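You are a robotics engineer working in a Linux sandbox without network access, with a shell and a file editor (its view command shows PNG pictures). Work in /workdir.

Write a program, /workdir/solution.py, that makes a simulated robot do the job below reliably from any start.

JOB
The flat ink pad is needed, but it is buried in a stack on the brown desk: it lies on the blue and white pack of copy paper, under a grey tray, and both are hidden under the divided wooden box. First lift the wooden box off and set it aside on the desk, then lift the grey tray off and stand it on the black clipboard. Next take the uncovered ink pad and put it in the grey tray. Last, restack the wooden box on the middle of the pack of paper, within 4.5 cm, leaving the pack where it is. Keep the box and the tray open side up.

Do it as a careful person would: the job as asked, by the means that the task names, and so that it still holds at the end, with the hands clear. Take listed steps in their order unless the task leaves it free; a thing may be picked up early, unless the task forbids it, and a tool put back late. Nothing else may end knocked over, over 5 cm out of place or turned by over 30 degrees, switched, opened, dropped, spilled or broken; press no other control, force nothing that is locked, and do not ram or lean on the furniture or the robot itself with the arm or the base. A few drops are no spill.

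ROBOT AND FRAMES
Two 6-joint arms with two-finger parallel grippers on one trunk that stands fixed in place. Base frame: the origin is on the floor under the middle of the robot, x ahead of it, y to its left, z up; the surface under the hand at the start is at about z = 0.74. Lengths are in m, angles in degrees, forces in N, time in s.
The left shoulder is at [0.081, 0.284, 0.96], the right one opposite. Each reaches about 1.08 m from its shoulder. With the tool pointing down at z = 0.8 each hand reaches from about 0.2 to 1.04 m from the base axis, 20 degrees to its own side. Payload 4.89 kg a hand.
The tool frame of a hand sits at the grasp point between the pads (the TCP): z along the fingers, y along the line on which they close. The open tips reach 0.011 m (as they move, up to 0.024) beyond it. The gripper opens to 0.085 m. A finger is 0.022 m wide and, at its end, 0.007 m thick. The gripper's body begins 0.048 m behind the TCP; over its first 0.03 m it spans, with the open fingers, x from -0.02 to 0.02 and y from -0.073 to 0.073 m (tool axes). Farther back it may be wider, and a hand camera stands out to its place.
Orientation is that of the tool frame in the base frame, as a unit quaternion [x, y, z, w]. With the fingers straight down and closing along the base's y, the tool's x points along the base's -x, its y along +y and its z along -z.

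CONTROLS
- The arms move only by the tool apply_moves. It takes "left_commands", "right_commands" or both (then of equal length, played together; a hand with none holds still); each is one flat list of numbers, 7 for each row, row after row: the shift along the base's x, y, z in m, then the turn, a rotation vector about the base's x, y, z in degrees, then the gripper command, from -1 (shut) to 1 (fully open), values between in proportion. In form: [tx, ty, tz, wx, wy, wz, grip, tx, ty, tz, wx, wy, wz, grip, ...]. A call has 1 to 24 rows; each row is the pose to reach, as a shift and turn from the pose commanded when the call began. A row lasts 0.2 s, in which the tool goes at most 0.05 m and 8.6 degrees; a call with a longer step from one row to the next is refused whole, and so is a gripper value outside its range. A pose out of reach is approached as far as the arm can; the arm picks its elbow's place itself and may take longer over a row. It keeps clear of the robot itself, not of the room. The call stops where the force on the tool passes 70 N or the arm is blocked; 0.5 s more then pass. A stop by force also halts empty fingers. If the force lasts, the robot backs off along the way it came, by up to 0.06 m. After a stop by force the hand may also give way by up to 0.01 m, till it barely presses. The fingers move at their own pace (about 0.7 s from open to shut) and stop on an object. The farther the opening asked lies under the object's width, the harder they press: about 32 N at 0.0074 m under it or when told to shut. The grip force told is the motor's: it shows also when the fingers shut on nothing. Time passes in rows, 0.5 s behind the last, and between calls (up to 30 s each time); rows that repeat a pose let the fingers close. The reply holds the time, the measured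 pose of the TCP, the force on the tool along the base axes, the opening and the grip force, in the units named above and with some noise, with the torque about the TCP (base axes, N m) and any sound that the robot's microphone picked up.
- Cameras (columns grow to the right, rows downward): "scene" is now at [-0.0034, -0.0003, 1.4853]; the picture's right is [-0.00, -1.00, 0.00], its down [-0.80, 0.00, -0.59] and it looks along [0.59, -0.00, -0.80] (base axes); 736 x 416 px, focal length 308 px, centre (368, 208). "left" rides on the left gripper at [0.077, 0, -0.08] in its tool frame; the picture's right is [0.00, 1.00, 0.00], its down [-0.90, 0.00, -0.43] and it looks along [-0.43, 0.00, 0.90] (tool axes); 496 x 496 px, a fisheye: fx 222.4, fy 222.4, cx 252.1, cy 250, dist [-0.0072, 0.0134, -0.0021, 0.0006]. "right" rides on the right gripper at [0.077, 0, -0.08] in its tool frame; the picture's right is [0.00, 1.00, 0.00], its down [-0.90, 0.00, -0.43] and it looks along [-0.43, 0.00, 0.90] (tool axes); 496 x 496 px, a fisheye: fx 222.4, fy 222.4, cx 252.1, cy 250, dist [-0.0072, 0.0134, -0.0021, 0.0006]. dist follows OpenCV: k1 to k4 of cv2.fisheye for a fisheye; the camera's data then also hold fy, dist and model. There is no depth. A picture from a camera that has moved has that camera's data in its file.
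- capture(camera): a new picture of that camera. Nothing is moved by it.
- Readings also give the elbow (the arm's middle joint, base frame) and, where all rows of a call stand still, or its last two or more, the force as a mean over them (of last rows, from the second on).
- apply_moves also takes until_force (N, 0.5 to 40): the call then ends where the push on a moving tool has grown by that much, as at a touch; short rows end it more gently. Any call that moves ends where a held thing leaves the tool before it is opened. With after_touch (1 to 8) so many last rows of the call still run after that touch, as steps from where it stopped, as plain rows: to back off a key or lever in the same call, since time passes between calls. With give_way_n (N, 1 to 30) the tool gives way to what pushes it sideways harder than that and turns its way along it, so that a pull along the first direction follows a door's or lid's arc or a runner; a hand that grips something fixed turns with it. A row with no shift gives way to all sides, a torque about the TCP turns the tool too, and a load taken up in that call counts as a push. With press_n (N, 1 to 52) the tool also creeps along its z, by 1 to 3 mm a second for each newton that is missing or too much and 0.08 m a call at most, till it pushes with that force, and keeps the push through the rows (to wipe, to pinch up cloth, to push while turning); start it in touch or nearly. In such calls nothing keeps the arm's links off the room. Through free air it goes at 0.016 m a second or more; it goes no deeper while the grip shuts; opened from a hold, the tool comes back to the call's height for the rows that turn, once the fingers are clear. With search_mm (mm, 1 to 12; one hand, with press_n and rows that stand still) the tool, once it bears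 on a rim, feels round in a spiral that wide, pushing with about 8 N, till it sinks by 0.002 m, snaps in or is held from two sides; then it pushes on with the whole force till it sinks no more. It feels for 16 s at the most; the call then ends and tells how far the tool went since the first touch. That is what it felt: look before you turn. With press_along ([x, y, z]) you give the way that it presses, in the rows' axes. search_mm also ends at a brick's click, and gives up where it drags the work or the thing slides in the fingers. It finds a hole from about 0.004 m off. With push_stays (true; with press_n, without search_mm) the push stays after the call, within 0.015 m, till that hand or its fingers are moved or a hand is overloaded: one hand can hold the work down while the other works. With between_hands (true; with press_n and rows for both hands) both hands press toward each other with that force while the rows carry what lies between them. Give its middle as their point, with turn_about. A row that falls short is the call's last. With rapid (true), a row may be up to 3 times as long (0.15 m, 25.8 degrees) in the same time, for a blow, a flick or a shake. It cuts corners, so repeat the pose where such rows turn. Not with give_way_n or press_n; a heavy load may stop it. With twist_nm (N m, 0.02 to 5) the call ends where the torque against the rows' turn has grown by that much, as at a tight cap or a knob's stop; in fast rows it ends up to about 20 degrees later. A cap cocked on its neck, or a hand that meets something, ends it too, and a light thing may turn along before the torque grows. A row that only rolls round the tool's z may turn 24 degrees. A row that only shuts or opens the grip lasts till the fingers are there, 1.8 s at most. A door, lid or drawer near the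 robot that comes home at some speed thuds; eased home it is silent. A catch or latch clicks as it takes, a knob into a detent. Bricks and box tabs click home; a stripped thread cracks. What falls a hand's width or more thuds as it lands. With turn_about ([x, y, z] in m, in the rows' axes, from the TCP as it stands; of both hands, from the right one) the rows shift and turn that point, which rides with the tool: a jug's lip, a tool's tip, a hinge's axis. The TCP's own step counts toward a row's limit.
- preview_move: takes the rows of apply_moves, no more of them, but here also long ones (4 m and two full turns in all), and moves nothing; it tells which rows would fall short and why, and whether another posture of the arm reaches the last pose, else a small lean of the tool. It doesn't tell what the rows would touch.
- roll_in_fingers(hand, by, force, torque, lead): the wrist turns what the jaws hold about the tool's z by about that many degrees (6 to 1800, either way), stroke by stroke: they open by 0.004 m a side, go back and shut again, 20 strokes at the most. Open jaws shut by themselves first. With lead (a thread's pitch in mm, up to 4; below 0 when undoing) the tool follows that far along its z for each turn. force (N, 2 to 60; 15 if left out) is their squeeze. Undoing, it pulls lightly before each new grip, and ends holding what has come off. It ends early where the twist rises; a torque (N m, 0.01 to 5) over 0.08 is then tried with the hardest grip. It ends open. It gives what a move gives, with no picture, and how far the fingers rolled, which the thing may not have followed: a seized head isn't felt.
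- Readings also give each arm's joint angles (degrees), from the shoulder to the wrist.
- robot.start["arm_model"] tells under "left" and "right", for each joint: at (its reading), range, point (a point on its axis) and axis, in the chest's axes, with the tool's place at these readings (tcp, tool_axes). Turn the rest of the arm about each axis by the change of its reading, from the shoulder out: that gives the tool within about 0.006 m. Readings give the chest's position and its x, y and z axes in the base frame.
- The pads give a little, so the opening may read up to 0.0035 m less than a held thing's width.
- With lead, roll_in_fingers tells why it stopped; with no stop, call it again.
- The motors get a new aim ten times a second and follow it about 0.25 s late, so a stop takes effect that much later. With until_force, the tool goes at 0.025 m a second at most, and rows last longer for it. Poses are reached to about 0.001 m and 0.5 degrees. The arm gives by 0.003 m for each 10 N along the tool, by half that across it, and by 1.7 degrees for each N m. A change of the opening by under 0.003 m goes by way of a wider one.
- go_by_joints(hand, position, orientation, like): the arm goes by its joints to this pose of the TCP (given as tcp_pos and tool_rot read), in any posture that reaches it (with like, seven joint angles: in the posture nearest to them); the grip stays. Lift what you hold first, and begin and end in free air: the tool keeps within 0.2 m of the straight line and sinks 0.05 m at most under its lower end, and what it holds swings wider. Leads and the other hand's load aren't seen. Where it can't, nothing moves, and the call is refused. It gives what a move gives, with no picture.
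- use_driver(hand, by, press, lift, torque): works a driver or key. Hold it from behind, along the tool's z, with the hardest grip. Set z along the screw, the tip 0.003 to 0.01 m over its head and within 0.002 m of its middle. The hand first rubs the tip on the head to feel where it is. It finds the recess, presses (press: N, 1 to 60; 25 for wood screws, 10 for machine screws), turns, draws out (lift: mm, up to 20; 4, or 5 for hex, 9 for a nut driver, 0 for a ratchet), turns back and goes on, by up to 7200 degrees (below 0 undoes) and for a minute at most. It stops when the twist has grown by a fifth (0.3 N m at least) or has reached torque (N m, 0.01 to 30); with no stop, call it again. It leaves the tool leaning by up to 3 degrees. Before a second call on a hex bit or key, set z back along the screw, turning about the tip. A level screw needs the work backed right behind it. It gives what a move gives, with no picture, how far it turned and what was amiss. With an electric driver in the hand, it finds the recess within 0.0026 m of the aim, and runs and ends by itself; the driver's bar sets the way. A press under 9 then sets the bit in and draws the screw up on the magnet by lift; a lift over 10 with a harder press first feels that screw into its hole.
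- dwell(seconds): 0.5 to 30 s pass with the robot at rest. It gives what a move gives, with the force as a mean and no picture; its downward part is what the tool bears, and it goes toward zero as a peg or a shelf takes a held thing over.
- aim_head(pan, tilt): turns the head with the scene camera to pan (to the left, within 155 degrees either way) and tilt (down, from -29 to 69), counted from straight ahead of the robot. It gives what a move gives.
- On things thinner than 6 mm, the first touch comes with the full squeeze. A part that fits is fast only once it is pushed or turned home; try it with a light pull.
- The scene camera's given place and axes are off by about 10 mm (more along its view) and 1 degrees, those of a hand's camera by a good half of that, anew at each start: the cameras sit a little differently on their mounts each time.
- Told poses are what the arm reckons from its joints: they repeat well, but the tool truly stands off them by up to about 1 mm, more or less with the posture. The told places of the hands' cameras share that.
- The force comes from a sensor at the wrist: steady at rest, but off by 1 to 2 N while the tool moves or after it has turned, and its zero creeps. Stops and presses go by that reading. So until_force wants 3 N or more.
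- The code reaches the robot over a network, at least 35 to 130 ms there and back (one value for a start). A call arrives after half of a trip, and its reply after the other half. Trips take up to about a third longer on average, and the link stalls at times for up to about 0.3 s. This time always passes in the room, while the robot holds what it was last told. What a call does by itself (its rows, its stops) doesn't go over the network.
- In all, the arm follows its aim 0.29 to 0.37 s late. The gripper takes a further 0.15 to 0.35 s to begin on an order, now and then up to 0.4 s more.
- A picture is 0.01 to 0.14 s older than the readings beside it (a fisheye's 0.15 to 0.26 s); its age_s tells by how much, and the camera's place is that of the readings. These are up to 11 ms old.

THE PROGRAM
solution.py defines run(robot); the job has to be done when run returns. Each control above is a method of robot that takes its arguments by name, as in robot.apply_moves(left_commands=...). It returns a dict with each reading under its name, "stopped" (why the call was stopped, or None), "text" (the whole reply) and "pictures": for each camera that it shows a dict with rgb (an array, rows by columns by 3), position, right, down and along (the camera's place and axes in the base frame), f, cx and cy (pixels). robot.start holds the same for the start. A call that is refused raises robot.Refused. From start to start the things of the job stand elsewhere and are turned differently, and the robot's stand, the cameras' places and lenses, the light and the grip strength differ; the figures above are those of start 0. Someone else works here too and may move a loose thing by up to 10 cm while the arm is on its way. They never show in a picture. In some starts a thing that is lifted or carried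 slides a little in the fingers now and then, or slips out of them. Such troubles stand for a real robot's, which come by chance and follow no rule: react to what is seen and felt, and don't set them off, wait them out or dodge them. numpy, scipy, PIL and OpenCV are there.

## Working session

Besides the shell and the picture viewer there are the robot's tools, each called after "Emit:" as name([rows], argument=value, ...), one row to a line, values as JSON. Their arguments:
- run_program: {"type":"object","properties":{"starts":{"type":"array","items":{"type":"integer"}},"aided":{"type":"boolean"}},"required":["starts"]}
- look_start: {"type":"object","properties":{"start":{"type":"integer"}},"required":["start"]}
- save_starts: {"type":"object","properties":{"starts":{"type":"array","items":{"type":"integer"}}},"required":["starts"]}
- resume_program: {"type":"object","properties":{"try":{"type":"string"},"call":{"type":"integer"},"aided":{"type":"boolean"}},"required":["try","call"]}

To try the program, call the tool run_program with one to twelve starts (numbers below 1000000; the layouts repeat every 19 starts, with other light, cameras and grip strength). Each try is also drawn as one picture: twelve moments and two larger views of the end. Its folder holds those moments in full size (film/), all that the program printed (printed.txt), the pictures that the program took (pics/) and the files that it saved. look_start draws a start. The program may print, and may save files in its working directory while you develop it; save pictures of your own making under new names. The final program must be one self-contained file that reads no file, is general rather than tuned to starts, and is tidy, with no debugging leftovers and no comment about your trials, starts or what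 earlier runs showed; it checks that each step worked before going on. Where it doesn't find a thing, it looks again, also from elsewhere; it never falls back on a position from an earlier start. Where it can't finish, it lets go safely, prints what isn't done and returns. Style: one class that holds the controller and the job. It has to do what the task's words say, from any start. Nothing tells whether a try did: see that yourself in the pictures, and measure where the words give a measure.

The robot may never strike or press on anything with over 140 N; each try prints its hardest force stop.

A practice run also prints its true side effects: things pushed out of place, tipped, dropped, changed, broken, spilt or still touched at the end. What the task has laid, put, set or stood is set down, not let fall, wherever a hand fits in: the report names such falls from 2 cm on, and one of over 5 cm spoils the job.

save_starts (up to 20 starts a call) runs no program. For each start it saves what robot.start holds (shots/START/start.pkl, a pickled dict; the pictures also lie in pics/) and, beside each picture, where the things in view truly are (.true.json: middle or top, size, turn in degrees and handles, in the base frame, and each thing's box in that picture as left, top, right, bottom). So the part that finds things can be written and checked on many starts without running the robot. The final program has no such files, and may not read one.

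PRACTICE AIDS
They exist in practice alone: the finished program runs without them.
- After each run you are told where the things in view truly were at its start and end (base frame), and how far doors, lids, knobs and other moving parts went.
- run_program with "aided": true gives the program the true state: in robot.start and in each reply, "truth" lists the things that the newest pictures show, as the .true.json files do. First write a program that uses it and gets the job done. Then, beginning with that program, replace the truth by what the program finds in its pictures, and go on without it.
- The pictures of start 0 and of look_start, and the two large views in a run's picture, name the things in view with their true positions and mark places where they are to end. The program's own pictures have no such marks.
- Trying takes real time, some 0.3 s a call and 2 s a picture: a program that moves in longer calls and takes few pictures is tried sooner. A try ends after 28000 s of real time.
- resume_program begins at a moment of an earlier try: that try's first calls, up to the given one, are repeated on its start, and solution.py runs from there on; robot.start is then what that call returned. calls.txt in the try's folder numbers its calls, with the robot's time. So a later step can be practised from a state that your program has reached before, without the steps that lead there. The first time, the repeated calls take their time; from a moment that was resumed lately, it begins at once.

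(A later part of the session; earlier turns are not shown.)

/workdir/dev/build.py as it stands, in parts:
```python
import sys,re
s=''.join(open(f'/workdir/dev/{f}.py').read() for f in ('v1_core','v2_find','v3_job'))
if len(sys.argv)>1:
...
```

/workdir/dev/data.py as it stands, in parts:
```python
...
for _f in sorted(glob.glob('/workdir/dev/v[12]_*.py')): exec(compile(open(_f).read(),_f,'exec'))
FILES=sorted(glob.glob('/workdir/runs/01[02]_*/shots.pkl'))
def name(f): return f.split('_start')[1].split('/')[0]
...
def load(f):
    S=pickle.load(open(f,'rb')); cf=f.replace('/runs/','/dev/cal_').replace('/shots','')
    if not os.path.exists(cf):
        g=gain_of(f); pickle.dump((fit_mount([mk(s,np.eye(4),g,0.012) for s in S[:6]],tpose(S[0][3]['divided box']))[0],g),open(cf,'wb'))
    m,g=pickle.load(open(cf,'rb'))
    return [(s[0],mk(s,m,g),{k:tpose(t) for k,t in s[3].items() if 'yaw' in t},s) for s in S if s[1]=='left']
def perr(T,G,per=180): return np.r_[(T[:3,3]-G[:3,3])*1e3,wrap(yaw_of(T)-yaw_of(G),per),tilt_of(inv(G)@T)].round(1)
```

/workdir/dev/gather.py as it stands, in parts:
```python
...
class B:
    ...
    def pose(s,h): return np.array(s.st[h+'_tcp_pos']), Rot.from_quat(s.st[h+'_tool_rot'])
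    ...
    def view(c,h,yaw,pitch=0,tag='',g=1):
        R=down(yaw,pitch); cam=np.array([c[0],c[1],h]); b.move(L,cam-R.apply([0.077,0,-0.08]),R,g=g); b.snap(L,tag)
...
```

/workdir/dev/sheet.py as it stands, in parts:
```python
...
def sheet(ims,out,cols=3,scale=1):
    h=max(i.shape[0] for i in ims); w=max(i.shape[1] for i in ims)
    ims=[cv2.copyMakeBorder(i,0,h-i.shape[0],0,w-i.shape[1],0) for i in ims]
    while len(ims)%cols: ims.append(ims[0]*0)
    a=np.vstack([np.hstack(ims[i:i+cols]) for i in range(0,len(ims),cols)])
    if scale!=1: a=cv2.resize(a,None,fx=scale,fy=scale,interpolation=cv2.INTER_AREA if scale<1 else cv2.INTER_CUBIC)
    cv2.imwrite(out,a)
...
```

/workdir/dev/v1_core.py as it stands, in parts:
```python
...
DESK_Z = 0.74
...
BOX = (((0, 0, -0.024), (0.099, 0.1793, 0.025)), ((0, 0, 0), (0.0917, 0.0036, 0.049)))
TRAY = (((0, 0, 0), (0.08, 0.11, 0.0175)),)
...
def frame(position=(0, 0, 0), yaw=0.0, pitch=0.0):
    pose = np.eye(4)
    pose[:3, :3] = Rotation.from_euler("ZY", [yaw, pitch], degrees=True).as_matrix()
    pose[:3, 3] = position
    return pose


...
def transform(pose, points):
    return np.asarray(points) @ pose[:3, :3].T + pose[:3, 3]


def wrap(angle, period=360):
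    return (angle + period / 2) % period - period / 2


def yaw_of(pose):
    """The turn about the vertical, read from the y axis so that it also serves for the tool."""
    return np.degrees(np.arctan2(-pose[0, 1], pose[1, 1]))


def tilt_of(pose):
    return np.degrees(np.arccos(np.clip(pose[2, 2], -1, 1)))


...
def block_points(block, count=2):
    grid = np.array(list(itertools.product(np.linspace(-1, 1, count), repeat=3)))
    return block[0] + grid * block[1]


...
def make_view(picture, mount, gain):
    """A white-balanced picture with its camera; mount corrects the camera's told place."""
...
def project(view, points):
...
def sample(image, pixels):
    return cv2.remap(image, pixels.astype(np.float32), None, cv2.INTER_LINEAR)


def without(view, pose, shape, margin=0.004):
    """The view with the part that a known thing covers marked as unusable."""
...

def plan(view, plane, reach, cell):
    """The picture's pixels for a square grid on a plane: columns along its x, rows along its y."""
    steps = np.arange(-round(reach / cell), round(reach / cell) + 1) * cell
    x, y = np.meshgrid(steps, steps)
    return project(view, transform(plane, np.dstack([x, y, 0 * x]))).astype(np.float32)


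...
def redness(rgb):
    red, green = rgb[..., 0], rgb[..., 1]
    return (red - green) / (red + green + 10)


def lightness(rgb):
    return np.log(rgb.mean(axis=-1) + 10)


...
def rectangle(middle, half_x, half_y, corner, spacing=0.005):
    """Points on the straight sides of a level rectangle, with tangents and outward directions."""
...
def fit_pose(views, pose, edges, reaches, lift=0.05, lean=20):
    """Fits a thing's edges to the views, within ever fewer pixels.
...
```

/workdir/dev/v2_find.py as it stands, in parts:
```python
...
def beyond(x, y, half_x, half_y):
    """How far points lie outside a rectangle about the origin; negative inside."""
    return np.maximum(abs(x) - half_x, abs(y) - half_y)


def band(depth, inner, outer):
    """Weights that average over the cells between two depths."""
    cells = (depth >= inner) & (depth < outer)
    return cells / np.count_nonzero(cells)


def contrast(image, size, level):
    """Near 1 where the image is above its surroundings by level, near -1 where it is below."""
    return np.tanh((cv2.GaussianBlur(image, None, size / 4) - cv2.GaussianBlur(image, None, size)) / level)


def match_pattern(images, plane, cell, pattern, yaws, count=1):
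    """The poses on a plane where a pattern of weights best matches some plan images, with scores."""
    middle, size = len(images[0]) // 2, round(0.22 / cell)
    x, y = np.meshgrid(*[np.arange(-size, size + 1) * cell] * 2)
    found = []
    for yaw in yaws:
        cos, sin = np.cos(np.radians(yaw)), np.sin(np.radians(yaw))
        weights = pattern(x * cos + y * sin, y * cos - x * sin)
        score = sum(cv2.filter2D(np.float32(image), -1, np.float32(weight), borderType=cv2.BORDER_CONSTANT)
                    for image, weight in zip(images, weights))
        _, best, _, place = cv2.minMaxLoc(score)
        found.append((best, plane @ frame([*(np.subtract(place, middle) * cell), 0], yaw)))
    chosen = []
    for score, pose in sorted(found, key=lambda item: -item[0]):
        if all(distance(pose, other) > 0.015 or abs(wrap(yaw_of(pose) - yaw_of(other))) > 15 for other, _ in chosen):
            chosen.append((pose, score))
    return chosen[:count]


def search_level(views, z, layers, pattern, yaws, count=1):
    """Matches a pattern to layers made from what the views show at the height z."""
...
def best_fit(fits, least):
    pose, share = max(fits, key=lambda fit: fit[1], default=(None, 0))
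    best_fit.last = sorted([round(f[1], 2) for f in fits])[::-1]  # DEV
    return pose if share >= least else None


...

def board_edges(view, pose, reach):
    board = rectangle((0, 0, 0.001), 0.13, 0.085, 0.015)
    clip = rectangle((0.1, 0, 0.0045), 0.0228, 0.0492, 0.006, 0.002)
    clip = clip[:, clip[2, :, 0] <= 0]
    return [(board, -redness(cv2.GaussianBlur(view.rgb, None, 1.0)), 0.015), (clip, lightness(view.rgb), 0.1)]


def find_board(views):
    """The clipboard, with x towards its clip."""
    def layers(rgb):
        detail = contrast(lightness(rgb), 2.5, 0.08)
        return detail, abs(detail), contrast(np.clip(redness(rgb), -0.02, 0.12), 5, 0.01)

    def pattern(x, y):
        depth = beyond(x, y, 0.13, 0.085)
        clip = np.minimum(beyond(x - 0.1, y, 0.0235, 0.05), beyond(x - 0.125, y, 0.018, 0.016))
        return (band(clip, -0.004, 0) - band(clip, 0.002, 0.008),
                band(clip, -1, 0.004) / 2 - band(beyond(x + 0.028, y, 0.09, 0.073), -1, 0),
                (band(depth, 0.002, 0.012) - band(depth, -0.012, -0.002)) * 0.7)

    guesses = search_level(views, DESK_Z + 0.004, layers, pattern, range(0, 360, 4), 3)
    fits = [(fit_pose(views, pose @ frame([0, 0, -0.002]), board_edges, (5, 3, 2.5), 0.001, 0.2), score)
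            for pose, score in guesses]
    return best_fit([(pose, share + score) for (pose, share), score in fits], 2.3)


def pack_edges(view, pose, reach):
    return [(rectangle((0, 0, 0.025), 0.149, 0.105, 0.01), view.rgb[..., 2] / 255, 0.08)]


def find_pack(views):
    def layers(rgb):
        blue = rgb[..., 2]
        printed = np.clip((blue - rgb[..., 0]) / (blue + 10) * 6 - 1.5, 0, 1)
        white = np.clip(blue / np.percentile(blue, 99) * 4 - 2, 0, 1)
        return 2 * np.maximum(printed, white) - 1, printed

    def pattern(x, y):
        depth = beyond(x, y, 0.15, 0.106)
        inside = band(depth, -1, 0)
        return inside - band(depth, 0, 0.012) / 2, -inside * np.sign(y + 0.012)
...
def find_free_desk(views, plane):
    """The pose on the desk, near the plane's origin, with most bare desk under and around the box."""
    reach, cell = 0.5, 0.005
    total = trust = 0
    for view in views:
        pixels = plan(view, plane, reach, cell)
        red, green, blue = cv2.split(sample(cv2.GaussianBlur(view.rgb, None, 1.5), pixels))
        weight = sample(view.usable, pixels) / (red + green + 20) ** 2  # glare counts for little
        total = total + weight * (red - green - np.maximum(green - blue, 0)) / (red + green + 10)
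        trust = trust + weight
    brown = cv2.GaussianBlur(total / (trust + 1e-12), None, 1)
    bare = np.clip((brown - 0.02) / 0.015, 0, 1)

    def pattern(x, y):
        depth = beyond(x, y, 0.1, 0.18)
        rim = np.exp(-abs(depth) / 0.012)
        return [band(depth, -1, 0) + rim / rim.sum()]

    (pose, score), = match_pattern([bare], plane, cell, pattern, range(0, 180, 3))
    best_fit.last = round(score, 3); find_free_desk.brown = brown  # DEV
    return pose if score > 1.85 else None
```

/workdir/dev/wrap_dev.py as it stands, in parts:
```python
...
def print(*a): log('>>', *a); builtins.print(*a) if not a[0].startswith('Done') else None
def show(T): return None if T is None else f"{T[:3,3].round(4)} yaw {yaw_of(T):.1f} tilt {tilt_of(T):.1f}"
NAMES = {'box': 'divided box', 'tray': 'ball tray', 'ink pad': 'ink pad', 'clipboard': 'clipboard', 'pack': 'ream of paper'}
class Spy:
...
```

```bash
cd /workdir && grep -v '^    ' runs/015_start19/log.txt | cut -c1-200; echo; grep -v '^    ' runs/015_start5/log.txt | cut -c1-200; grep -B6 -A2 'slipped' runs/015_start19/log.txt | cut -c1-200
```

```text
  find box [0, 1] [0.5552 0.1277 0.8974] yaw -179.8 tilt 6.6 [0.95 0.95 0.95 0.95] err [ 0.2 -9.3  5.4] 0.2 truetilt 6 1.2s
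  find box [2, 3] [0.553  0.1285 0.8978] yaw -179.7 tilt 6.0 [1. 1. 1. 1.] err [-2.  -8.5  5.8] 0.3 truetilt 6 1.2s
PUT box place_on_desk
  find box [10, 11] [0.5565 0.137  0.8929] yaw 0.0 tilt 5.5 [0.99 0.99 0.99 0.98] err [1.5 0.  0.9] 0.0 truetilt 6 1.3s
  find desk [12, 13, 14, 15, 16, 17] [ 0.533  -0.1365  0.74  ] yaw 87.0 tilt 0.0 [1.988]  0.3s
  unmoved box True
  carry box [ 0.533  -0.1365  0.789 ] yaw 87.0 tilt 0.0
  carried True
  find box [19, 20] [ 0.5344 -0.1372  0.7891] yaw 86.7 tilt 0.7 [0.77 0.77 0.77 0.77] err [ 1.4 -0.2  0.1] -0.3 truetilt 0 1.1s
  find box [21, 22] [ 0.5338 -0.1361  0.7903] yaw 86.4 tilt 1.2 [1. 1. 1. 1.] err [0.8 0.9 1.3] -0.6 truetilt 0 1.1s
>> Done: set the wooden box aside on the desk
PUT tray place_on_clipboard
  find tray [23, 24] [0.5528 0.1329 0.8237] yaw 179.7 tilt 6.4 [0.89 0.89 0.46 0.44] err [ 2.8  0.9 -1.3] -0.3 truetilt 6 3.1s
  find clipboard [25, 26] [0.4394 0.3844 0.7413] yaw -176.3 tilt 0.1 [2.96 2.   1.58] err [ 2.4  0.4 -4.7] -0.3 truetilt 0 2.5s
  find clipboard [27, 28] [0.4389 0.384  0.7433] yaw -176.2 tilt 0.1 [4.   2.59 2.3 ] err [ 1.9 -0.  -2.7] -0.2 truetilt 0 1.9s
  unmoved tray False
  find tray [30, 31] [0.5525 0.1328 0.824 ] yaw -0.3 tilt 6.0 [0.86 0.86 0.46 0.45] err [ 2.5  0.8 -1. ] -0.3 truetilt 6 3.6s
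  carry tray [0.4748 0.3864 0.7627] yaw 93.8 tilt 0.1
>> The tray slipped out of the fingers.
  carried False
  find tray [32, 33] [0.5566 0.1325 0.8244] yaw 179.2 tilt 5.9 [0.87 0.86 0.48 0.34] err [ 3.6  0.5 -0.6] -0.8 truetilt 6 3.8s
  find clipboard [34, 35] [0.439  0.3841 0.7431] yaw -176.2 tilt 0.1 [3.93 2.28 1.68] err [ 2.   0.1 -2.9] -0.2 truetilt 0 2.9s
  unmoved tray False
  find tray [37, 38] [0.5563 0.1329 0.8241] yaw -0.7 tilt 6.0 [0.87 0.87 0.47 0.45] err [ 3.3  0.9 -0.9] -0.7 truetilt 6 3.5s
  carry tray [0.475  0.3865 0.7625] yaw 93.8 tilt 0.1
>> The tray slipped out of the fingers.
  carried False
  find tray [39, 40] None [0.48 0.47 0.4  0.39] TRUE [0.547, 0.286, 0.796] -22.0 15 3.5s
  find tray [41, 42] [0.5496 0.3002 0.7889] yaw 162.3 tilt 15.7 [0.94 0.91 0.45 0.41] err [ 7.6  2.2 -5.1] -0.7 truetilt 15 3.4s
  find tray [43, 44] [0.5444 0.2997 0.7927] yaw 161.1 tilt 15.5 [0.85 0.84 0.47 0.45] err [ 2.4  1.7 -1.3] -1.9 truetilt 15 3.2s
  find clipboard [45, 46] [0.439  0.384  0.7432] yaw -176.2 tilt 0.1 [3.68 2.29 2.16] err [ 2.  -0.  -2.8] -0.2 truetilt 0 1.9s
  unmoved tray True
  carry tray [0.4749 0.3864 0.7627] yaw 93.8 tilt 0.1
  carried True
  find tray [48, 49] [0.4743 0.389  0.7617] yaw 93.7 tilt 3.0 [0.98 0.39 0.36 0.33] err [2.3 3.  0.7] -0.3 truetilt 0 3.2s
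  find tray [50, 51] [0.4732 0.3858 0.7638] yaw 93.5 tilt 0.4 [0.87 0.51 0.44 0.37] err [ 1.2 -0.2  2.8] -0.5 truetilt 0 2.4s
  find clipboard [52, 53] None [2.11 1.83 1.61] TRUE [0.437, 0.384, 0.746] -176.0 0 3.0s
  find clipboard [54, 55] None [2.   1.69 1.39] TRUE [0.437, 0.384, 0.746] -176.0 0 2.9s
  find clipboard [56, 57] None [1.35 1.27 1.18] TRUE [0.437, 0.384, 0.746] -176.0 0 2.3s
  find clipboard [58, 59] None [1.85 1.47 1.35] TRUE [0.437, 0.384, 0.746] -176.0 0 2.6s
  find clipboard [60, 61] None [1.6  1.45 1.1 ] TRUE [0.437, 0.384, 0.746] -176.0 0 2.6s
  find clipboard [62, 63] None [1.26 1.23 1.  ] TRUE [0.437, 0.384, 0.746] -176.0 0 2.3s
  find clipboard [64, 65] None [1.04 0.97 0.96] TRUE [0.437, 0.384, 0.746] -176.0 0 2.7s
  find clipboard [66, 67] None [1.59 1.58 1.52] TRUE [0.437, 0.384, 0.746] -176.0 0 2.6s
  find clipboard [68, 69] None [1.9  1.8  1.78] TRUE [0.437, 0.384, 0.746] -176.0 0 2.3s
>> Stopped: the clipboard was not found. Not done: stand the grey tray on the clipboard; put the ink pad in the tray; restack the box on the pack of paper.

  find box [0, 1] [0.592  0.3087 0.8762] yaw 0.6 tilt 5.1 [0.97 0.97 0.97 0.97] err [ -3.   -4.3 -15.8] 0.6 truetilt 6 1.2s
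  find box [2, 3] [0.5894 0.3099 0.8794] yaw -179.6 tilt 5.5 [1. 1. 1. 1.] err [ -5.6  -3.1 -12.6] 0.4 truetilt 6 1.0s
PUT box place_on_desk
  find box [10, 11] [0.5952 0.315  0.8926] yaw -179.9 tilt 5.8 [1. 1. 1. 1.] err [0.2 2.  0.6] 0.1 truetilt 6 1.1s
  find desk [12, 13, 14, 15, 16, 17] [0.6144 0.5899 0.74  ] yaw 84.0 tilt 0.0 [1.985]  0.3s
  unmoved box True
  carry box [0.6144 0.5899 0.789 ] yaw -96.0 tilt 0.0
  carried True
  find box [19, 20] [0.6161 0.5925 0.7897] yaw 83.9 tilt 0.4 [0.79 0.79 0.79 0.79] err [1.1 3.5 0.7] -0.1 truetilt 0 1.0s
  find box [21, 22] [0.6159 0.5907 0.7902] yaw 83.8 tilt 0.2 [1. 1. 1. 1.] err [0.9 1.7 1.2] -0.2 truetilt 0 1.3s
>> Done: set the wooden box aside on the desk
PUT tray place_on_clipboard
  find tray [23, 24] [0.6006 0.32   0.8268] yaw -179.9 tilt 5.8 [0.93 0.93 0.44 0.44] err [0.6 2.  1.8] 0.1 truetilt 6 3.3s
  find clipboard [25, 26] [0.5803 0.0437 0.7417] yaw -20.2 tilt 0.1 [3.19 1.71 1.5 ] err [ 0.3  1.7 -4.3] -0.2 truetilt 0 2.1s
  find clipboard [27, 28] [0.5808 0.0438 0.7434] yaw -19.8 tilt 0.1 [3.33 1.44 1.43] err [ 0.8  1.8 -2.6] 0.2 truetilt 0 3.1s
  unmoved tray True
  carry tray [0.5469 0.056  0.763 ] yaw -109.8 tilt 0.1
  carried True
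  find tray [30, 31] [0.5486 0.0543 0.7622] yaw 69.8 tilt 1.2 [0.98 0.62 0.34 0.33] err [ 0.6 -0.7  1.2] -0.2 truetilt 0 2.9s
  find tray [32, 33] [0.5495 0.0562 0.7625] yaw 69.8 tilt 0.8 [0.99 0.55 0.5  0.4 ] err [1.5 1.2 1.5] -0.2 truetilt 0 3.6s
  find clipboard [34, 35] None [1.74 1.48 1.44] TRUE [0.58, 0.042, 0.746] -20.0 0 3.1s
  find clipboard [36, 37] None [1.69 1.58 1.51] TRUE [0.58, 0.042, 0.746] -20.0 0 3.0s
  find clipboard [38, 39] None [1.73 1.68 1.42] TRUE [0.58, 0.042, 0.746] -20.0 0 2.8s
  find clipboard [40, 41] None [1.36 1.33 1.26] TRUE [0.58, 0.042, 0.746] -20.0 0 2.9s
  find clipboard [42, 43] None [1.58 1.5  1.02] TRUE [0.58, 0.042, 0.746] -20.0 0 2.9s
  find clipboard [44, 45] None [1.58 1.38 1.3 ] TRUE [0.58, 0.042, 0.746] -20.0 0 2.7s
  find clipboard [46, 47] None [1.93 1.47 1.3 ] TRUE [0.58, 0.042, 0.746] -20.0 0 1.9s
  find clipboard [48, 49] None [1.66 1.57 1.48] TRUE [0.58, 0.042, 0.746] -20.0 0 2.1s
  find clipboard [50, 51] None [1.94 1.73 1.53] TRUE [0.58, 0.042, 0.746] -20.0 0 2.7s
>> Stopped: the clipboard was not found. Not done: stand the grey tray on the clipboard; put the ink pad in the tray; restack the box on the pack of paper.
    l t190.4 n13 [0.6362, 0.1396, 0.9644] F[0.0, 0.2, -0.4] w0.0335 0.0 
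    l t191.8 n3 [0.6359, 0.1401, 0.9035] F[0.0, 0.2, -0.3] w0.0335 0.1 
    l t196.2 n18 [0.6328, 0.1339, 0.8349] F[0.8, -0.1, 2.1] w0.0335 0.1 
    l t197.9 n1 [0.6329, 0.1342, 0.8352] F[0.6, 0.7, 3.1] w0.0029 40.5 
  carry tray [0.4748 0.3864 0.7627] yaw 93.8 tilt 0.1
    l t199.3 n3 [0.6322, 0.1344, 0.8769] F[-0.1, 0.2, -0.5] w0.0 36.5 
>> The tray slipped out of the fingers.
    l t200.1 n4 [0.6326, 0.1345, 0.877] F[0.2, 0.0, 0.1] w0.0 35.9 stopped in row 1 (left hand): the held thing left the tool; the commanded pose is now the 
  carried False
--
    l t247.6 n2 [0.6401, 0.1377, 0.9048] F[0.0, 0.2, -0.1] w0.0343 0.0 
    l t251.9 n18 [0.6369, 0.1321, 0.8348] F[0.0, 0.8, 2.1] w0.0343 0.1 
    l t253.5 n1 [0.6356, 0.1323, 0.8351] F[0.1, 0.0, 1.2] w0.0029 40.4 
  carry tray [0.475  0.3865 0.7625] yaw 93.8 tilt 0.1
    l t254.9 n3 [0.636, 0.1323, 0.8774] F[-0.2, 0.4, -1.5] w0.0029 40.0 
    l t257.4 n20 [0.5981, 0.2096, 0.8777] F[1.3, 0.2, 0.1] w0.0 36.3 stopped in row 10 (left hand): the held thing left the tool; the commanded pose is now the
>> The tray slipped out of the fingers.
    l t259.0 n4 [0.6037, 0.2086, 0.9471] F[1.2, 0.7, -0.3] w0.0 36.3 
  carried False
```

```bash
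cd /workdir/dev && export OMP_NUM_THREADS=1 && cat > d2.py <<'E'
import pickle,sys,cv2,glob,os,time,numpy as np
sys.path.insert(0,'/workdir/dev'); from sheet import sheet
np.set_printoptions(suppress=True,linewidth=200); cv2.setNumThreads(1)
for _f in sorted(glob.glob('/workdir/dev/v[123]_*.py')): exec(compile(open(_f).read(),_f,'exec'))
NAMES = {'box': 'divided box', 'tray': 'ball tray', 'ink pad': 'ink pad', 'clipboard': 'clipboard', 'pack': 'ream of paper'}
def files(pat='*'): return sorted(glob.glob(f'/workdir/runs/{pat}/data.pkl'))
def name(f): return f.split('/')[-2].replace('_start','/')
def mk(s):
    v=make_view(s['pic'],s['mount'],s['gain']); v.usable=s['usable']; v.shot=s; return v
def cases(f,what,kind='find'):
    S,E=pickle.load(open(f,'rb'))
    for e in E:
        if e[0]==kind and e[1]==what: yield SimpleNamespace(id=f"{name(f)}:{e[2][0]}",views=[mk(S[i]) for i in e[2]],old=e[3],truth=S[e[2][-1]]['truth'].get(NAMES.get(what)),args=e[4] if len(e)>4 else (),all=S[e[2][-1]]['truth'])
def case(id,what,kind='find'):
    return [c for c in cases('/workdir/runs/'+id.split(':')[0].replace('/','_start')+'/data.pkl',what,kind) if c.id==id][0]
def pic(v,text='',gamma=0.7):
    im=np.uint8(np.clip(v.rgb/255,0,1)**gamma*255)[...,::-1].copy(); im[v.usable==0]=im[v.usable==0]//2+np.uint8([40,0,40])
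    cv2.putText(im,text,(2,16),0,.6,(0,255,0),1); return im
def draw(im,v,T,edges,col=(0,255,0)):
    if T is not None:
        for e in edges(v,T,2.5):
            for p in project(v,transform(T,e[0][0])): cv2.circle(im,tuple(np.int32(np.clip(p,-999,999).round())),0,col,-1)
    return im
def err(T,t,per=180): return np.r_[(T[:3,3]-t['centre'])*1e3,wrap(yaw_of(T)-t['yaw'],per),tilt_of(T)-t['tilt']].round(1)
E
cat > t1.py <<'E'
from d2 import *
ims=[]
for f in files('015*'):
    for c in cases(f,'desk'):
        T=find_free_desk(c.views,*c.args); m=find_free_desk.brown
        im=cv2.applyColorMap(np.uint8(np.clip(m/0.1,0,1)*255),cv2.COLORMAP_JET); im=cv2.resize(im,(496,496))
        P=(transform(inv(c.args[0])@T,[[.1,.18,0],[.1,-.18,0],[-.1,-.18,0],[-.1,.18,0]])[:,:2]+0.5025)/1.005*496
        cv2.polylines(im,[np.int32(P)],True,(255,255,255)); ims.append(im)
        ims.append(pic(c.views[5 if '19' in f else 0]))
    c=[c for c in cases(f,'clipboard') if c.old is None][0]; ims+= [pic(v) for v in c.views]
sheet(ims,'/workdir/v/t.png',4,0.85)
E
python3 t1.py
```

```text
(no output)
```

View /workdir/v/t.png

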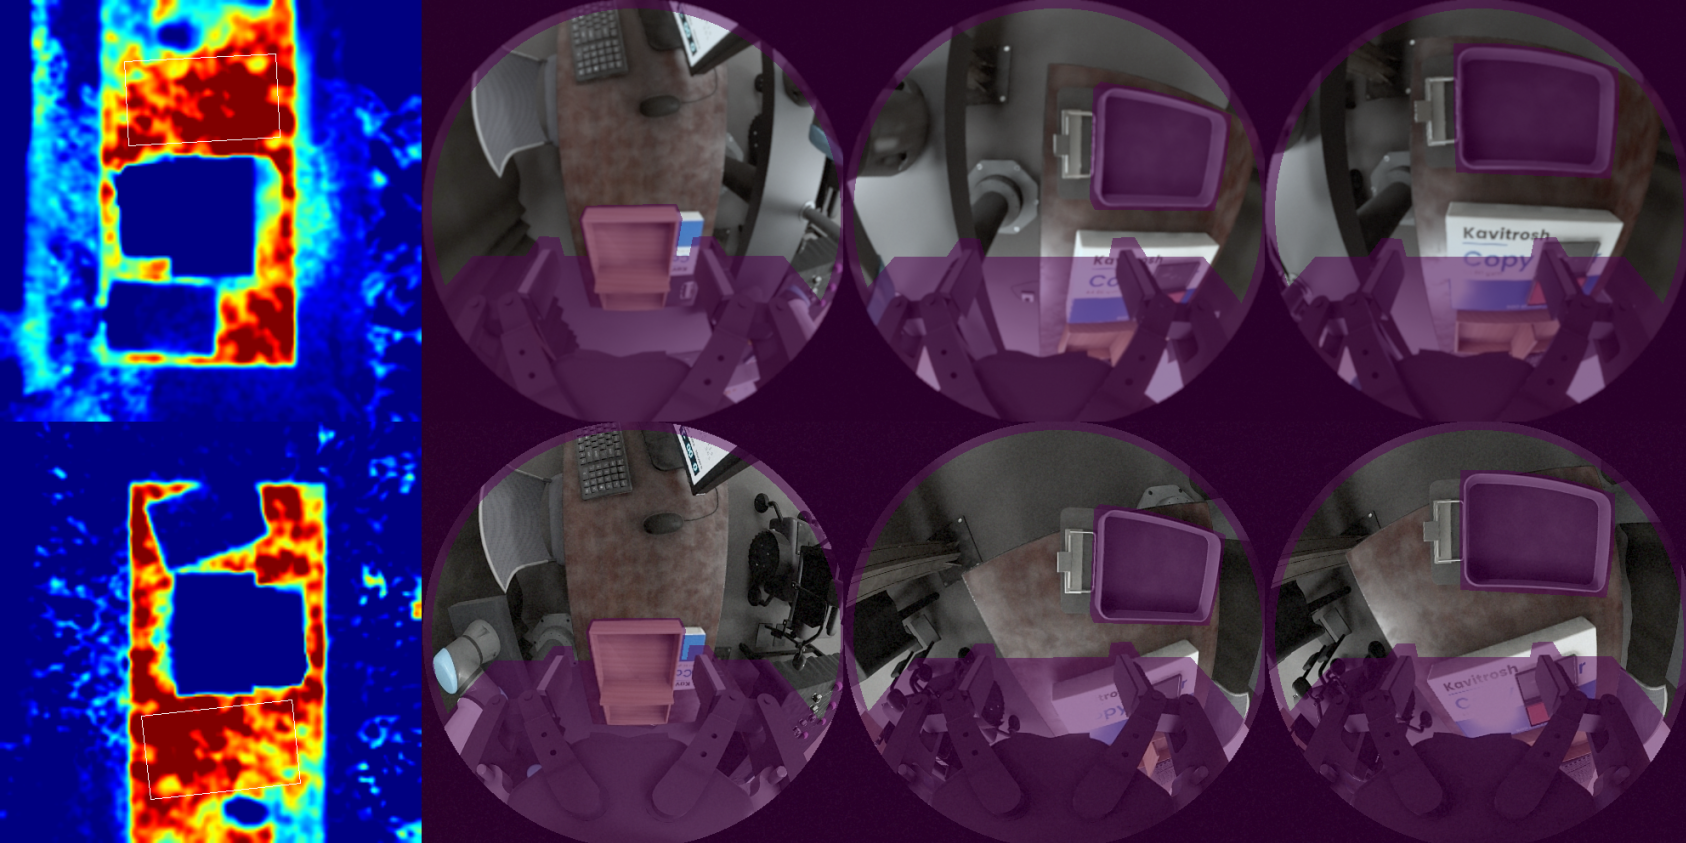

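```bash
cd /workdir/dev && export OMP_NUM_THREADS=1 && cat > t1.py <<'E'
from data import *
ims=[];M=[]
for f in FILES:
    D=load(f)
    for d in [d for d in D if d[0]=='clip'][1:]:
        T,_=fit_pose([d[1]],d[2]['clipboard'],board_edges,(5,3,2.5),0.001,0.2)
        l=lightness(sample(d[1].rgb,plan(d[1],T@frame([0.105,0,0.005]),0.07,0.001)))[:,20:-20]; l-=np.median(l[:,:10]); M.append(l)
        ims.append(cv2.cvtColor(np.uint8(np.clip(l*120+50,0,255)),cv2.COLOR_GRAY2BGR))
sheet(ims,'/workdir/v/a.png',12,1.2)
m=np.mean(M,0); im=cv2.cvtColor(cv2.resize(np.uint8(np.clip(m*170+50,0,255)),None,fx=4,fy=4,interpolation=cv2.INTER_CUBIC),cv2.COLOR_GRAY2BGR)
for x in range(60,155,10): cv2.putText(im,str(x),(int((x-55+.5)*4)-10,12),0,.35,(0,255,0)); im[14:24,int((x-55+.5)*4)]=(0,255,0); im[275:290,int((x-55+.5)*4)]=(0,255,0)
for y in range(-60,61,10): cv2.putText(im,str(y),(0,int((y+70.5)*4)+4),0,.35,(0,255,0)); im[int((y+70.5)*4),28:38]=(0,255,0)
sheet([cv2.imread('/workdir/v/a.png'),im],'/workdir/v/t.png',1,1)
E
python3 t1.py
```

```text
(no output)
```

View /workdir/v/t.png

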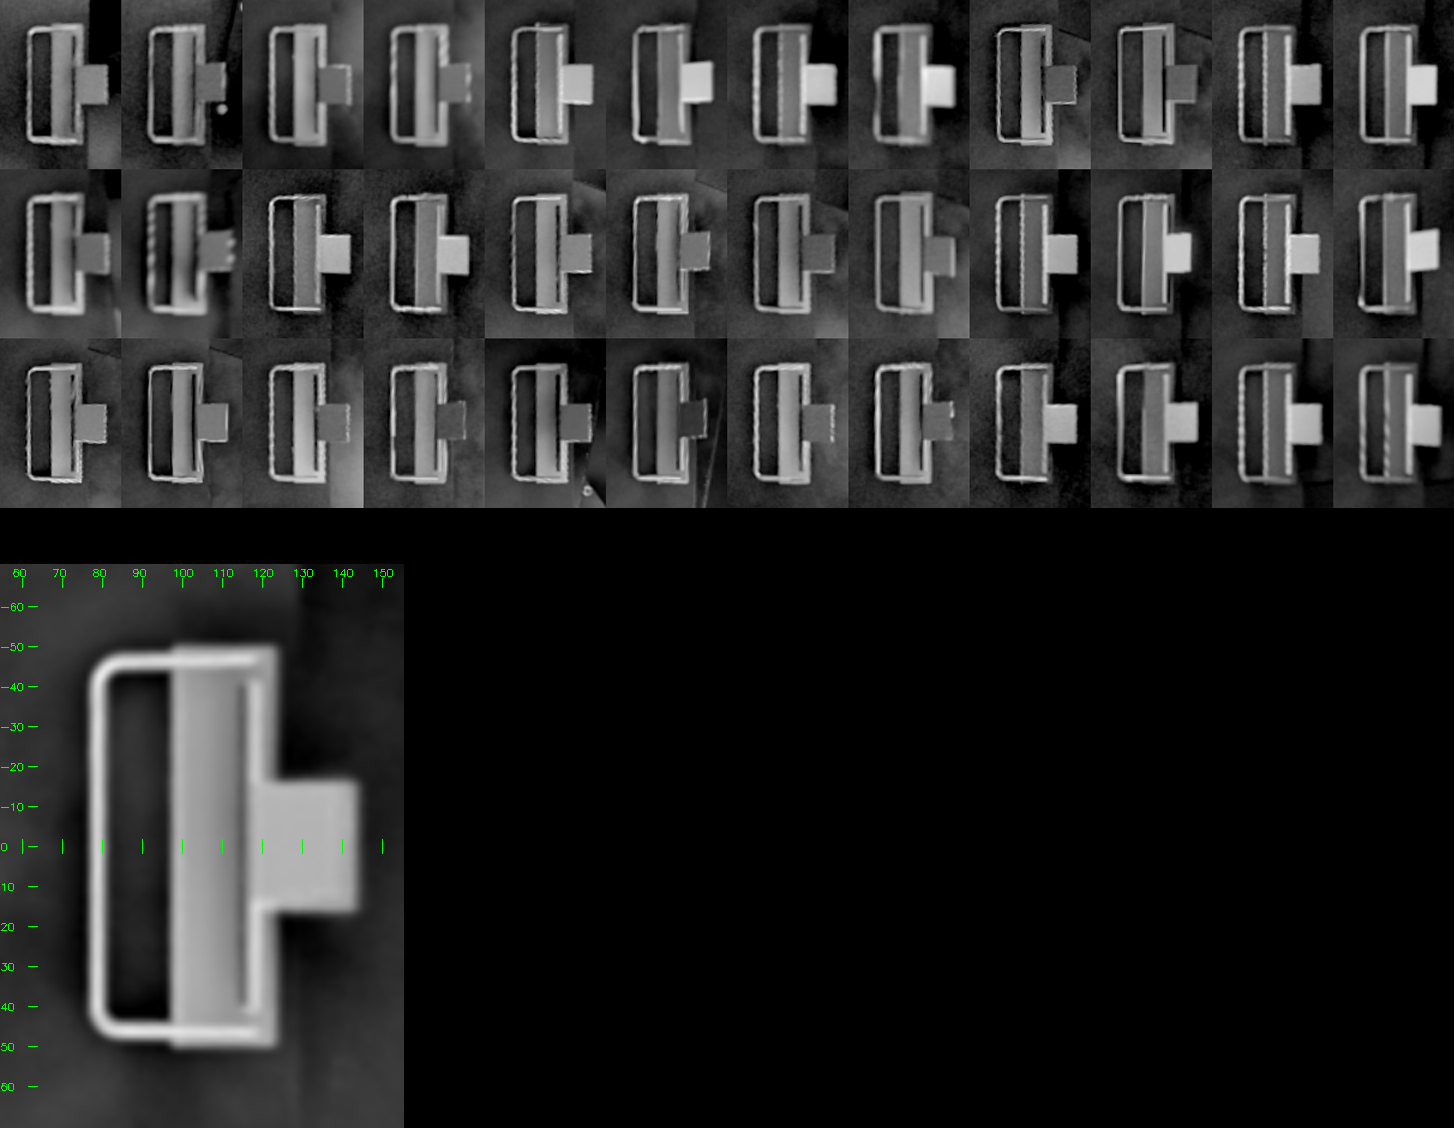

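```bash
cd /workdir/dev && export OMP_NUM_THREADS=1 && python3 - <<'E'
s=open('v2_find.py').read()
a=s.index('def board_edges'); b=s.index('def pack_edges')
s=s[:a]+'''def board_edges(view, pose, reach):
    board = rectangle((0, 0, 0.001), 0.13, 0.085, 0.015)
    clip = rectangle((0.1005, 0, 0.0045), 0.0233, 0.0492, 0.006, 0.002)
    clip = clip[:, (clip[2, :, 0] <= 0) | (abs(clip[0, :, 1]) > 0.02)]
    return [(board, -redness(cv2.GaussianBlur(view.rgb, None, 1.0)), 0.015), (clip, lightness(view.rgb), 0.1)]


def beyond_clip(x, y):
    """How far points of the clipboard lie outside the clip's plate, tab and wire."""
    plate = np.minimum(beyond(x - 0.1105, y, 0.0135, 0.05), beyond(x - 0.13, y, 0.014, 0.016))
    return np.minimum(plate, abs(beyond(x - 0.1, y, 0.0205, 0.0465)) - 0.0025)


def clip_likeness(view, pose):
    """How well the picture correlates with a bright clip on a dark clipboard at this pose."""
    pixels = plan(view, pose @ frame((0.1, 0, 0.005)), 0.07, 0.001)
    x, y = grid(0.07, 0.001)
    depth = beyond_clip(x + 0.1, y)
    near = depth < 0.012
    seen = near & (sample(view.usable, pixels) > 0)
    if seen.sum() < 0.5 * near.sum():
        return 0.0
    return np.corrcoef(np.tanh(-depth / 0.002)[seen], lightness(sample(view.rgb, pixels))[seen])[0, 1]


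def find_board(views):
    """The clipboard, with x towards its clip."""
    def layers(rgb):
        detail = contrast(lightness(rgb), 2.5, 0.1)
        return detail, abs(detail), contrast(np.clip(redness(rgb), -0.02, 0.12), 5, 0.01)

    def pattern(x, y):
        depth, clip = beyond(x, y, 0.13, 0.085), beyond_clip(x, y)
        return (band(clip, -0.004, 0) - band(clip, 0.002, 0.008),
                -0.4 * band(beyond(x + 0.028, y, 0.09, 0.073), -1, 0),
                0.3 * (band(depth, 0.002, 0.012) - band(depth, -0.012, -0.002)))

    poses = [fit_pose(views, guess @ frame((0, 0, -0.004)), board_edges, (5, 3, 2.5), 0.001, 0.2)[0]
             for guess, _ in search_level(views, DESK_Z + 0.006, layers, pattern, range(0, 360, 4), 8)]
    return best_fit([(pose, max(clip_likeness(view, pose) for view in views)) for pose in poses], 0.7)


'''+s[b:]
s=s.replace('''    middle, size = len(images[0]) // 2, round(0.22 / cell)
    x, y = np.meshgrid(*[np.arange(-size, size + 1) * cell] * 2)
''','''    middle = len(images[0]) // 2
    x, y = grid(0.2, cell)
''')
a=s.index('    bare = np.clip((brown')
s=s[:a]+'''    find_free_desk.brown = brown  # DEV
    for least in (0.055, 0.045, 0.035, 0.025):
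        bare = cv2.morphologyEx(np.uint8(brown > least), cv2.MORPH_CLOSE, np.ones((5, 5)))
        room = cv2.distanceTransform(bare, cv2.DIST_L2, cv2.DIST_MASK_PRECISE) * cell
        places = []
        for yaw in range(0, 180, 3):
            footprint = np.uint8(beyond(*grid(0.21, cell, yaw), 0.1, 0.18) < cell / 2)
            narrowest = cv2.erode(room, footprint, borderValue=0)
            spot = cv2.minMaxLoc(narrowest + 0.5 * cv2.filter2D(room, -1, footprint / footprint.sum()))[3]
            places.append((plane @ frame([*(np.array(spot) * cell - reach), 0], yaw), narrowest[spot[::-1]]))
        place = best_fit(places, 0.014)
        best_fit.last = [least] + best_fit.last  # DEV
        if place is not None:
            return place
    return None
'''
s=s.replace('''    x, y = grid(0.2, cell)
''','').replace('''        cos, sin = np.cos(np.radians(yaw)), np.sin(np.radians(yaw))
        weights = pattern(x * cos + y * sin, y * cos - x * sin)
''','''        weights = pattern(*grid(0.2, cell, yaw))
''').replace('round(f[1], 2)','round(float(f[1]), 3)')
open('v2_find.py','w').write(s)
s=open('v1_core.py').read()
s=s.replace('''    steps = np.arange(-round(reach / cell), round(reach / cell) + 1) * cell
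    x, y = np.meshgrid(steps, steps)
''','''    x, y = grid(reach, cell)
''').replace('''def plan(view''','''def grid(reach, cell, yaw=0):
    """The x and y of a square grid's cells, in axes that are turned by yaw against the grid."""
    steps = np.arange(-round(reach / cell), round(reach / cell) + 1) * cell
    points = (steps + 1j * steps[:, None]) * np.exp(-1j * np.radians(yaw))
    return points.real, points.imag


def plan(view''')
s=s.replace('''    grid = np.array(list(itertools.product(np.linspace(-1, 1, count), repeat=3)))
    return block[0] + grid * block[1]''','''    return block[0] + np.array(list(itertools.product(np.linspace(-1, 1, count), repeat=3))) * block[1]''')
open('v1_core.py','w').write(s)
E
cat > t1.py <<'E'
from data import *
from multiprocessing import Pool
cv2.setNumThreads(1)
def one(f):
    D=load(f); out=[]
    for d in [D[0],D[1],[d for d in D if d[0]=='tray'][0],[d for d in D if d[0]=='clip'][1],[d for d in D if d[0]=='traydown'][0]]:
        t=d[2]; v=without(d[1],t['divided box'],BOX)
        if d[0]=='traydown': v=without(v,t['ball tray'],TRAY)
        T=find_board([v])
        out.append(f"{None if T is None else abs(perr(T,t['clipboard'],360)).max()} {np.array(best_fit.last)[:3].round(2)}")
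    return name(f)+' '+' | '.join(out)
with Pool(2) as p: print('\n'.join(p.map(one,FILES)))
E
python3 t1.py
cat > t2.py <<'E'
from d2 import *
for f in files('015*'):
    for c in cases(f,'desk'):
        t0=time.time(); T=find_free_desk(c.views,*c.args); print(c.id,err(T,c.all['ream of paper']),best_fit.last[:3],time.time()-t0)
    for c in cases(f,'clipboard'):
        t0=time.time(); T=find_board(c.views); print(c.id,None if T is None else err(T,c.truth,360),best_fit.last[:4],round(time.time()-t0,1))
E
python3 t2.py
```

```text
11 3.6 [0.82 0.82 0.81] | None [0.39 0.37 0.32] | None [0.38 0.34 0.33] | 2.8 [0.78 0.78 0.77] | 1.9 [0.81 0.81 0.81]
12 3.3 [0.83 0.83 0.83] | None [0.42 0.38 0.36] | 4.8 [0.78 0.78 0.37] | 3.3 [0.82 0.82 0.82] | 1.9 [0.75 0.75 0.75]
17 1.4 [0.89 0.89 0.89] | None [0.4  0.38 0.34] | 3.8 [0.86 0.85 0.85] | 0.9 [0.87 0.87 0.87] | 1.8 [0.81 0.81 0.81]
2 1.5 [0.84 0.84 0.84] | None [0.38 0.38 0.36] | 1.1 [0.81 0.81 0.81] | 2.0 [0.86 0.86 0.86] | 0.9 [0.84 0.83 0.53]
5 None [0.4  0.4  0.29] | 0.6 [0.81 0.81 0.55] | 1.1 [0.74 0.74 0.36] | 2.6 [0.71 0.71 0.45] | None [0.7  0.52 0.44]
7 None [0.41 0.36 0.31] | 1.9 [0.85 0.85 0.35] | None [0.7  0.69 0.69] | 0.5 [0.81 0.81 0.81] | 3.3 [0.8  0.78 0.5 ]
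19 1.3 [0.78 0.78 0.78] | None [0.44 0.38 0.35] | 1.8 [0.83 0.83 0.41] | 2.0 [0.78 0.78 0.78] | 0.9 [0.74 0.74 0.55]
22 2.7 [0.91 0.91 0.91] | None [0.4  0.39 0.31] | 3.0 [0.71 0.71 0.38] | 2.4 [0.84 0.84 0.84] | 2.0 [0.78 0.78 0.78]
23 2.0 [0.88 0.88 0.88] | None [0.39 0.39 0.37] | 2.0 [0.77 0.77 0.77] | 1.1 [0.82 0.82 0.82] | 0.6 [0.8 0.8 0.8]
24 None [0.4  0.33 0.32] | 0.7 [0.87 0.87 0.87] | 0.8 [0.8 0.8 0.8] | 1.0 [0.76 0.76 0.41] | 0.4 [0.74 0.62 0.44]
26 None [0.39 0.34 0.31] | 1.1 [0.84 0.83 0.83] | 0.7 [0.76 0.76 0.76] | 0.7 [0.8 0.8 0.8] | 0.7 [0.81 0.81 0.79]
27 3.3 [0.83 0.83 0.83] | None [0.38 0.35 0.35] | None [0.68 0.68 0.34] | 1.1 [0.77 0.77 0.77] | None [0.54 0.26 0.22]
28 1.0 [0.77 0.77 0.38] | None [0.38 0.34 0.28] | None [0.7  0.7  0.38] | 0.6 [0.8 0.8 0.8] | 0.2 [0.78 0.78 0.59]
29 2.1 [0.84 0.84 0.84] | None [0.41 0.38 0.3 ] | 2.3 [0.82 0.82 0.82] | 1.4 [0.72 0.72 0.42] | None [0.5  0.45 0.35]
32 1.0 [0.79 0.79 0.79] | None [0.4  0.4  0.32] | 1.2 [0.75 0.75 0.75] | 1.3 [0.72 0.72 0.72] | 1.2 [0.74 0.74 0.56]
34 1.8 [0.81 0.81 0.37] | None [0.39 0.38 0.34] | 2.0 [0.73 0.73 0.38] | 1.5 [0.79 0.79 0.79] | None [0.63 0.63 0.42]
37 1.7 [0.84 0.37 0.36] | None [0.42 0.4  0.38] | 2.3 [0.71 0.39 0.36] | 1.7 [0.84 0.83 0.41] | 1.0 [0.87 0.87 0.4 ]
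63 None [0.38 0.36 0.34] | 3.3 [0.86 0.86 0.85] | 2.8 [0.74 0.74 0.74] | 2.1 [0.83 0.83 0.83] | 2.9 [0.79 0.79 0.48]
015/19:12 [  28.  -266.5  -26.    81.     0. ] [0.045, 0.015, 0.015] 1.3213763236999512
015/19:25 [ 2.4 -0.4 -4.5 -0.7  0.1] [0.806, 0.804, 0.803, 0.382] 2.6
015/19:27 [ 1.7 -0.4 -2.3 -0.4  0.1] [0.807, 0.807, 0.806, 0.44] 2.9
015/19:34 [ 1.7 -0.2 -2.6 -0.4  0.1] [0.798, 0.797, 0.796, 0.434] 3.4
015/19:45 [ 1.7 -0.4 -2.5 -0.4  0.1] [0.807, 0.806, 0.805, 0.788] 3.3
015/19:52 [ 0.6 -0.5 -3.8 -0.2  0. ] [0.816, 0.815, 0.814, 0.771] 3.4
015/19:54 [ 0.7 -1.  -3.7 -0.6  0. ] [0.843, 0.843, 0.838, 0.499] 3.0
015/19:56 [-0.5 -1.3 -3.8 -1.   0. ] [0.802, 0.798, 0.509, 0.469] 3.1
015/19:58 [ 1.2 -2.6 -3.7 -1.2  0. ] [0.789, 0.789, 0.786, 0.483] 3.2
015/19:60 [ 0.6  1.9 -3.7  0.8  0.1] [0.832, 0.832, 0.831, 0.823] 3.5
015/19:62 None [0.425, 0.425, 0.395, 0.341] 3.2
015/19:64 None [0.579, 0.434, 0.286, 0.268] 3.3
015/19:66 [ 1.9 -1.5 -3.8 -0.7  0.1] [0.798, 0.498, 0.41, 0.35] 4.0
015/19:68 None [0.44, 0.425, 0.422, 0.398] 3.7
015/5:12 [-50.6 259.9 -26.   84.    0. ] [0.055, 0.015, 0.014] 1.029764175415039
015/5:25 [ 0.5  1.8 -4.  -0.2  0.1] [0.732, 0.73, 0.362, 0.356] 3.5
015/5:27 [ 0.8  1.8 -2.7  0.2  0.1] [0.712, 0.525, 0.431, 0.38] 3.3
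015/5:34 [ 1.5  2.7 -3.8 -0.2  0. ] [0.773, 0.772, 0.485, 0.423] 3.6
015/5:36 [ 1.   1.9 -3.7 -0.2  0. ] [0.813, 0.811, 0.368, 0.338] 3.6
015/5:38 [ 1.   2.6 -3.9 -0.3  0. ] [0.837, 0.516, 0.461, 0.451] 2.9
015/5:40 [ 1.4  1.5 -3.8 -0.2  0. ] [0.819, 0.454, 0.417, 0.399] 3.1
015/5:42 [ 0.7  1.7 -3.8  0.2  0. ] [0.867, 0.867, 0.818, 0.693] 4.0
015/5:44 [ 0.9  1.7 -3.9 -0.3  0.1] [0.738, 0.6, 0.363, 0.302] 3.8
015/5:46 None [0.366, 0.332, 0.32, 0.32] 3.4
015/5:48 None [0.575, 0.344, 0.193, 0.183] 3.4
015/5:50 None [0.366, 0.352, 0.307, 0.285] 2.9
```

```bash
cd /workdir/dev && export OMP_NUM_THREADS=1 && cat > t1.py <<'E'
from d2 import *
ims=[]
for f in files('015*'):
    for c in cases(f,'desk'):
        P=frame(c.all['ream of paper']['centre'],c.all['ream of paper']['yaw'])@frame([0,-0.25,-0.026])
        for v in c.views:
            px=plan(v,P,0.25,0.0025)
            red,green,blue=cv2.split(sample(cv2.GaussianBlur(v.rgb,None,1.5),px))
            m=(red - green - np.maximum(green - blue, 0)) / (red + green + 10)
            im=cv2.applyColorMap(np.uint8(np.clip(m/0.1,0,1)*255),cv2.COLORMAP_JET); im[sample(v.usable,px)==0]=0
            im2=sample(pic(v),px)
            for i in (im,im2):
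                for y in (-0.106,-0.377): i[int((y+0.5)/0.0025),::4]=255
            ims.append(np.vstack([im2,im]))
sheet(ims,'/workdir/v/t.png',6,1.3)
E
python3 t1.py
```

```text
(no output)
```

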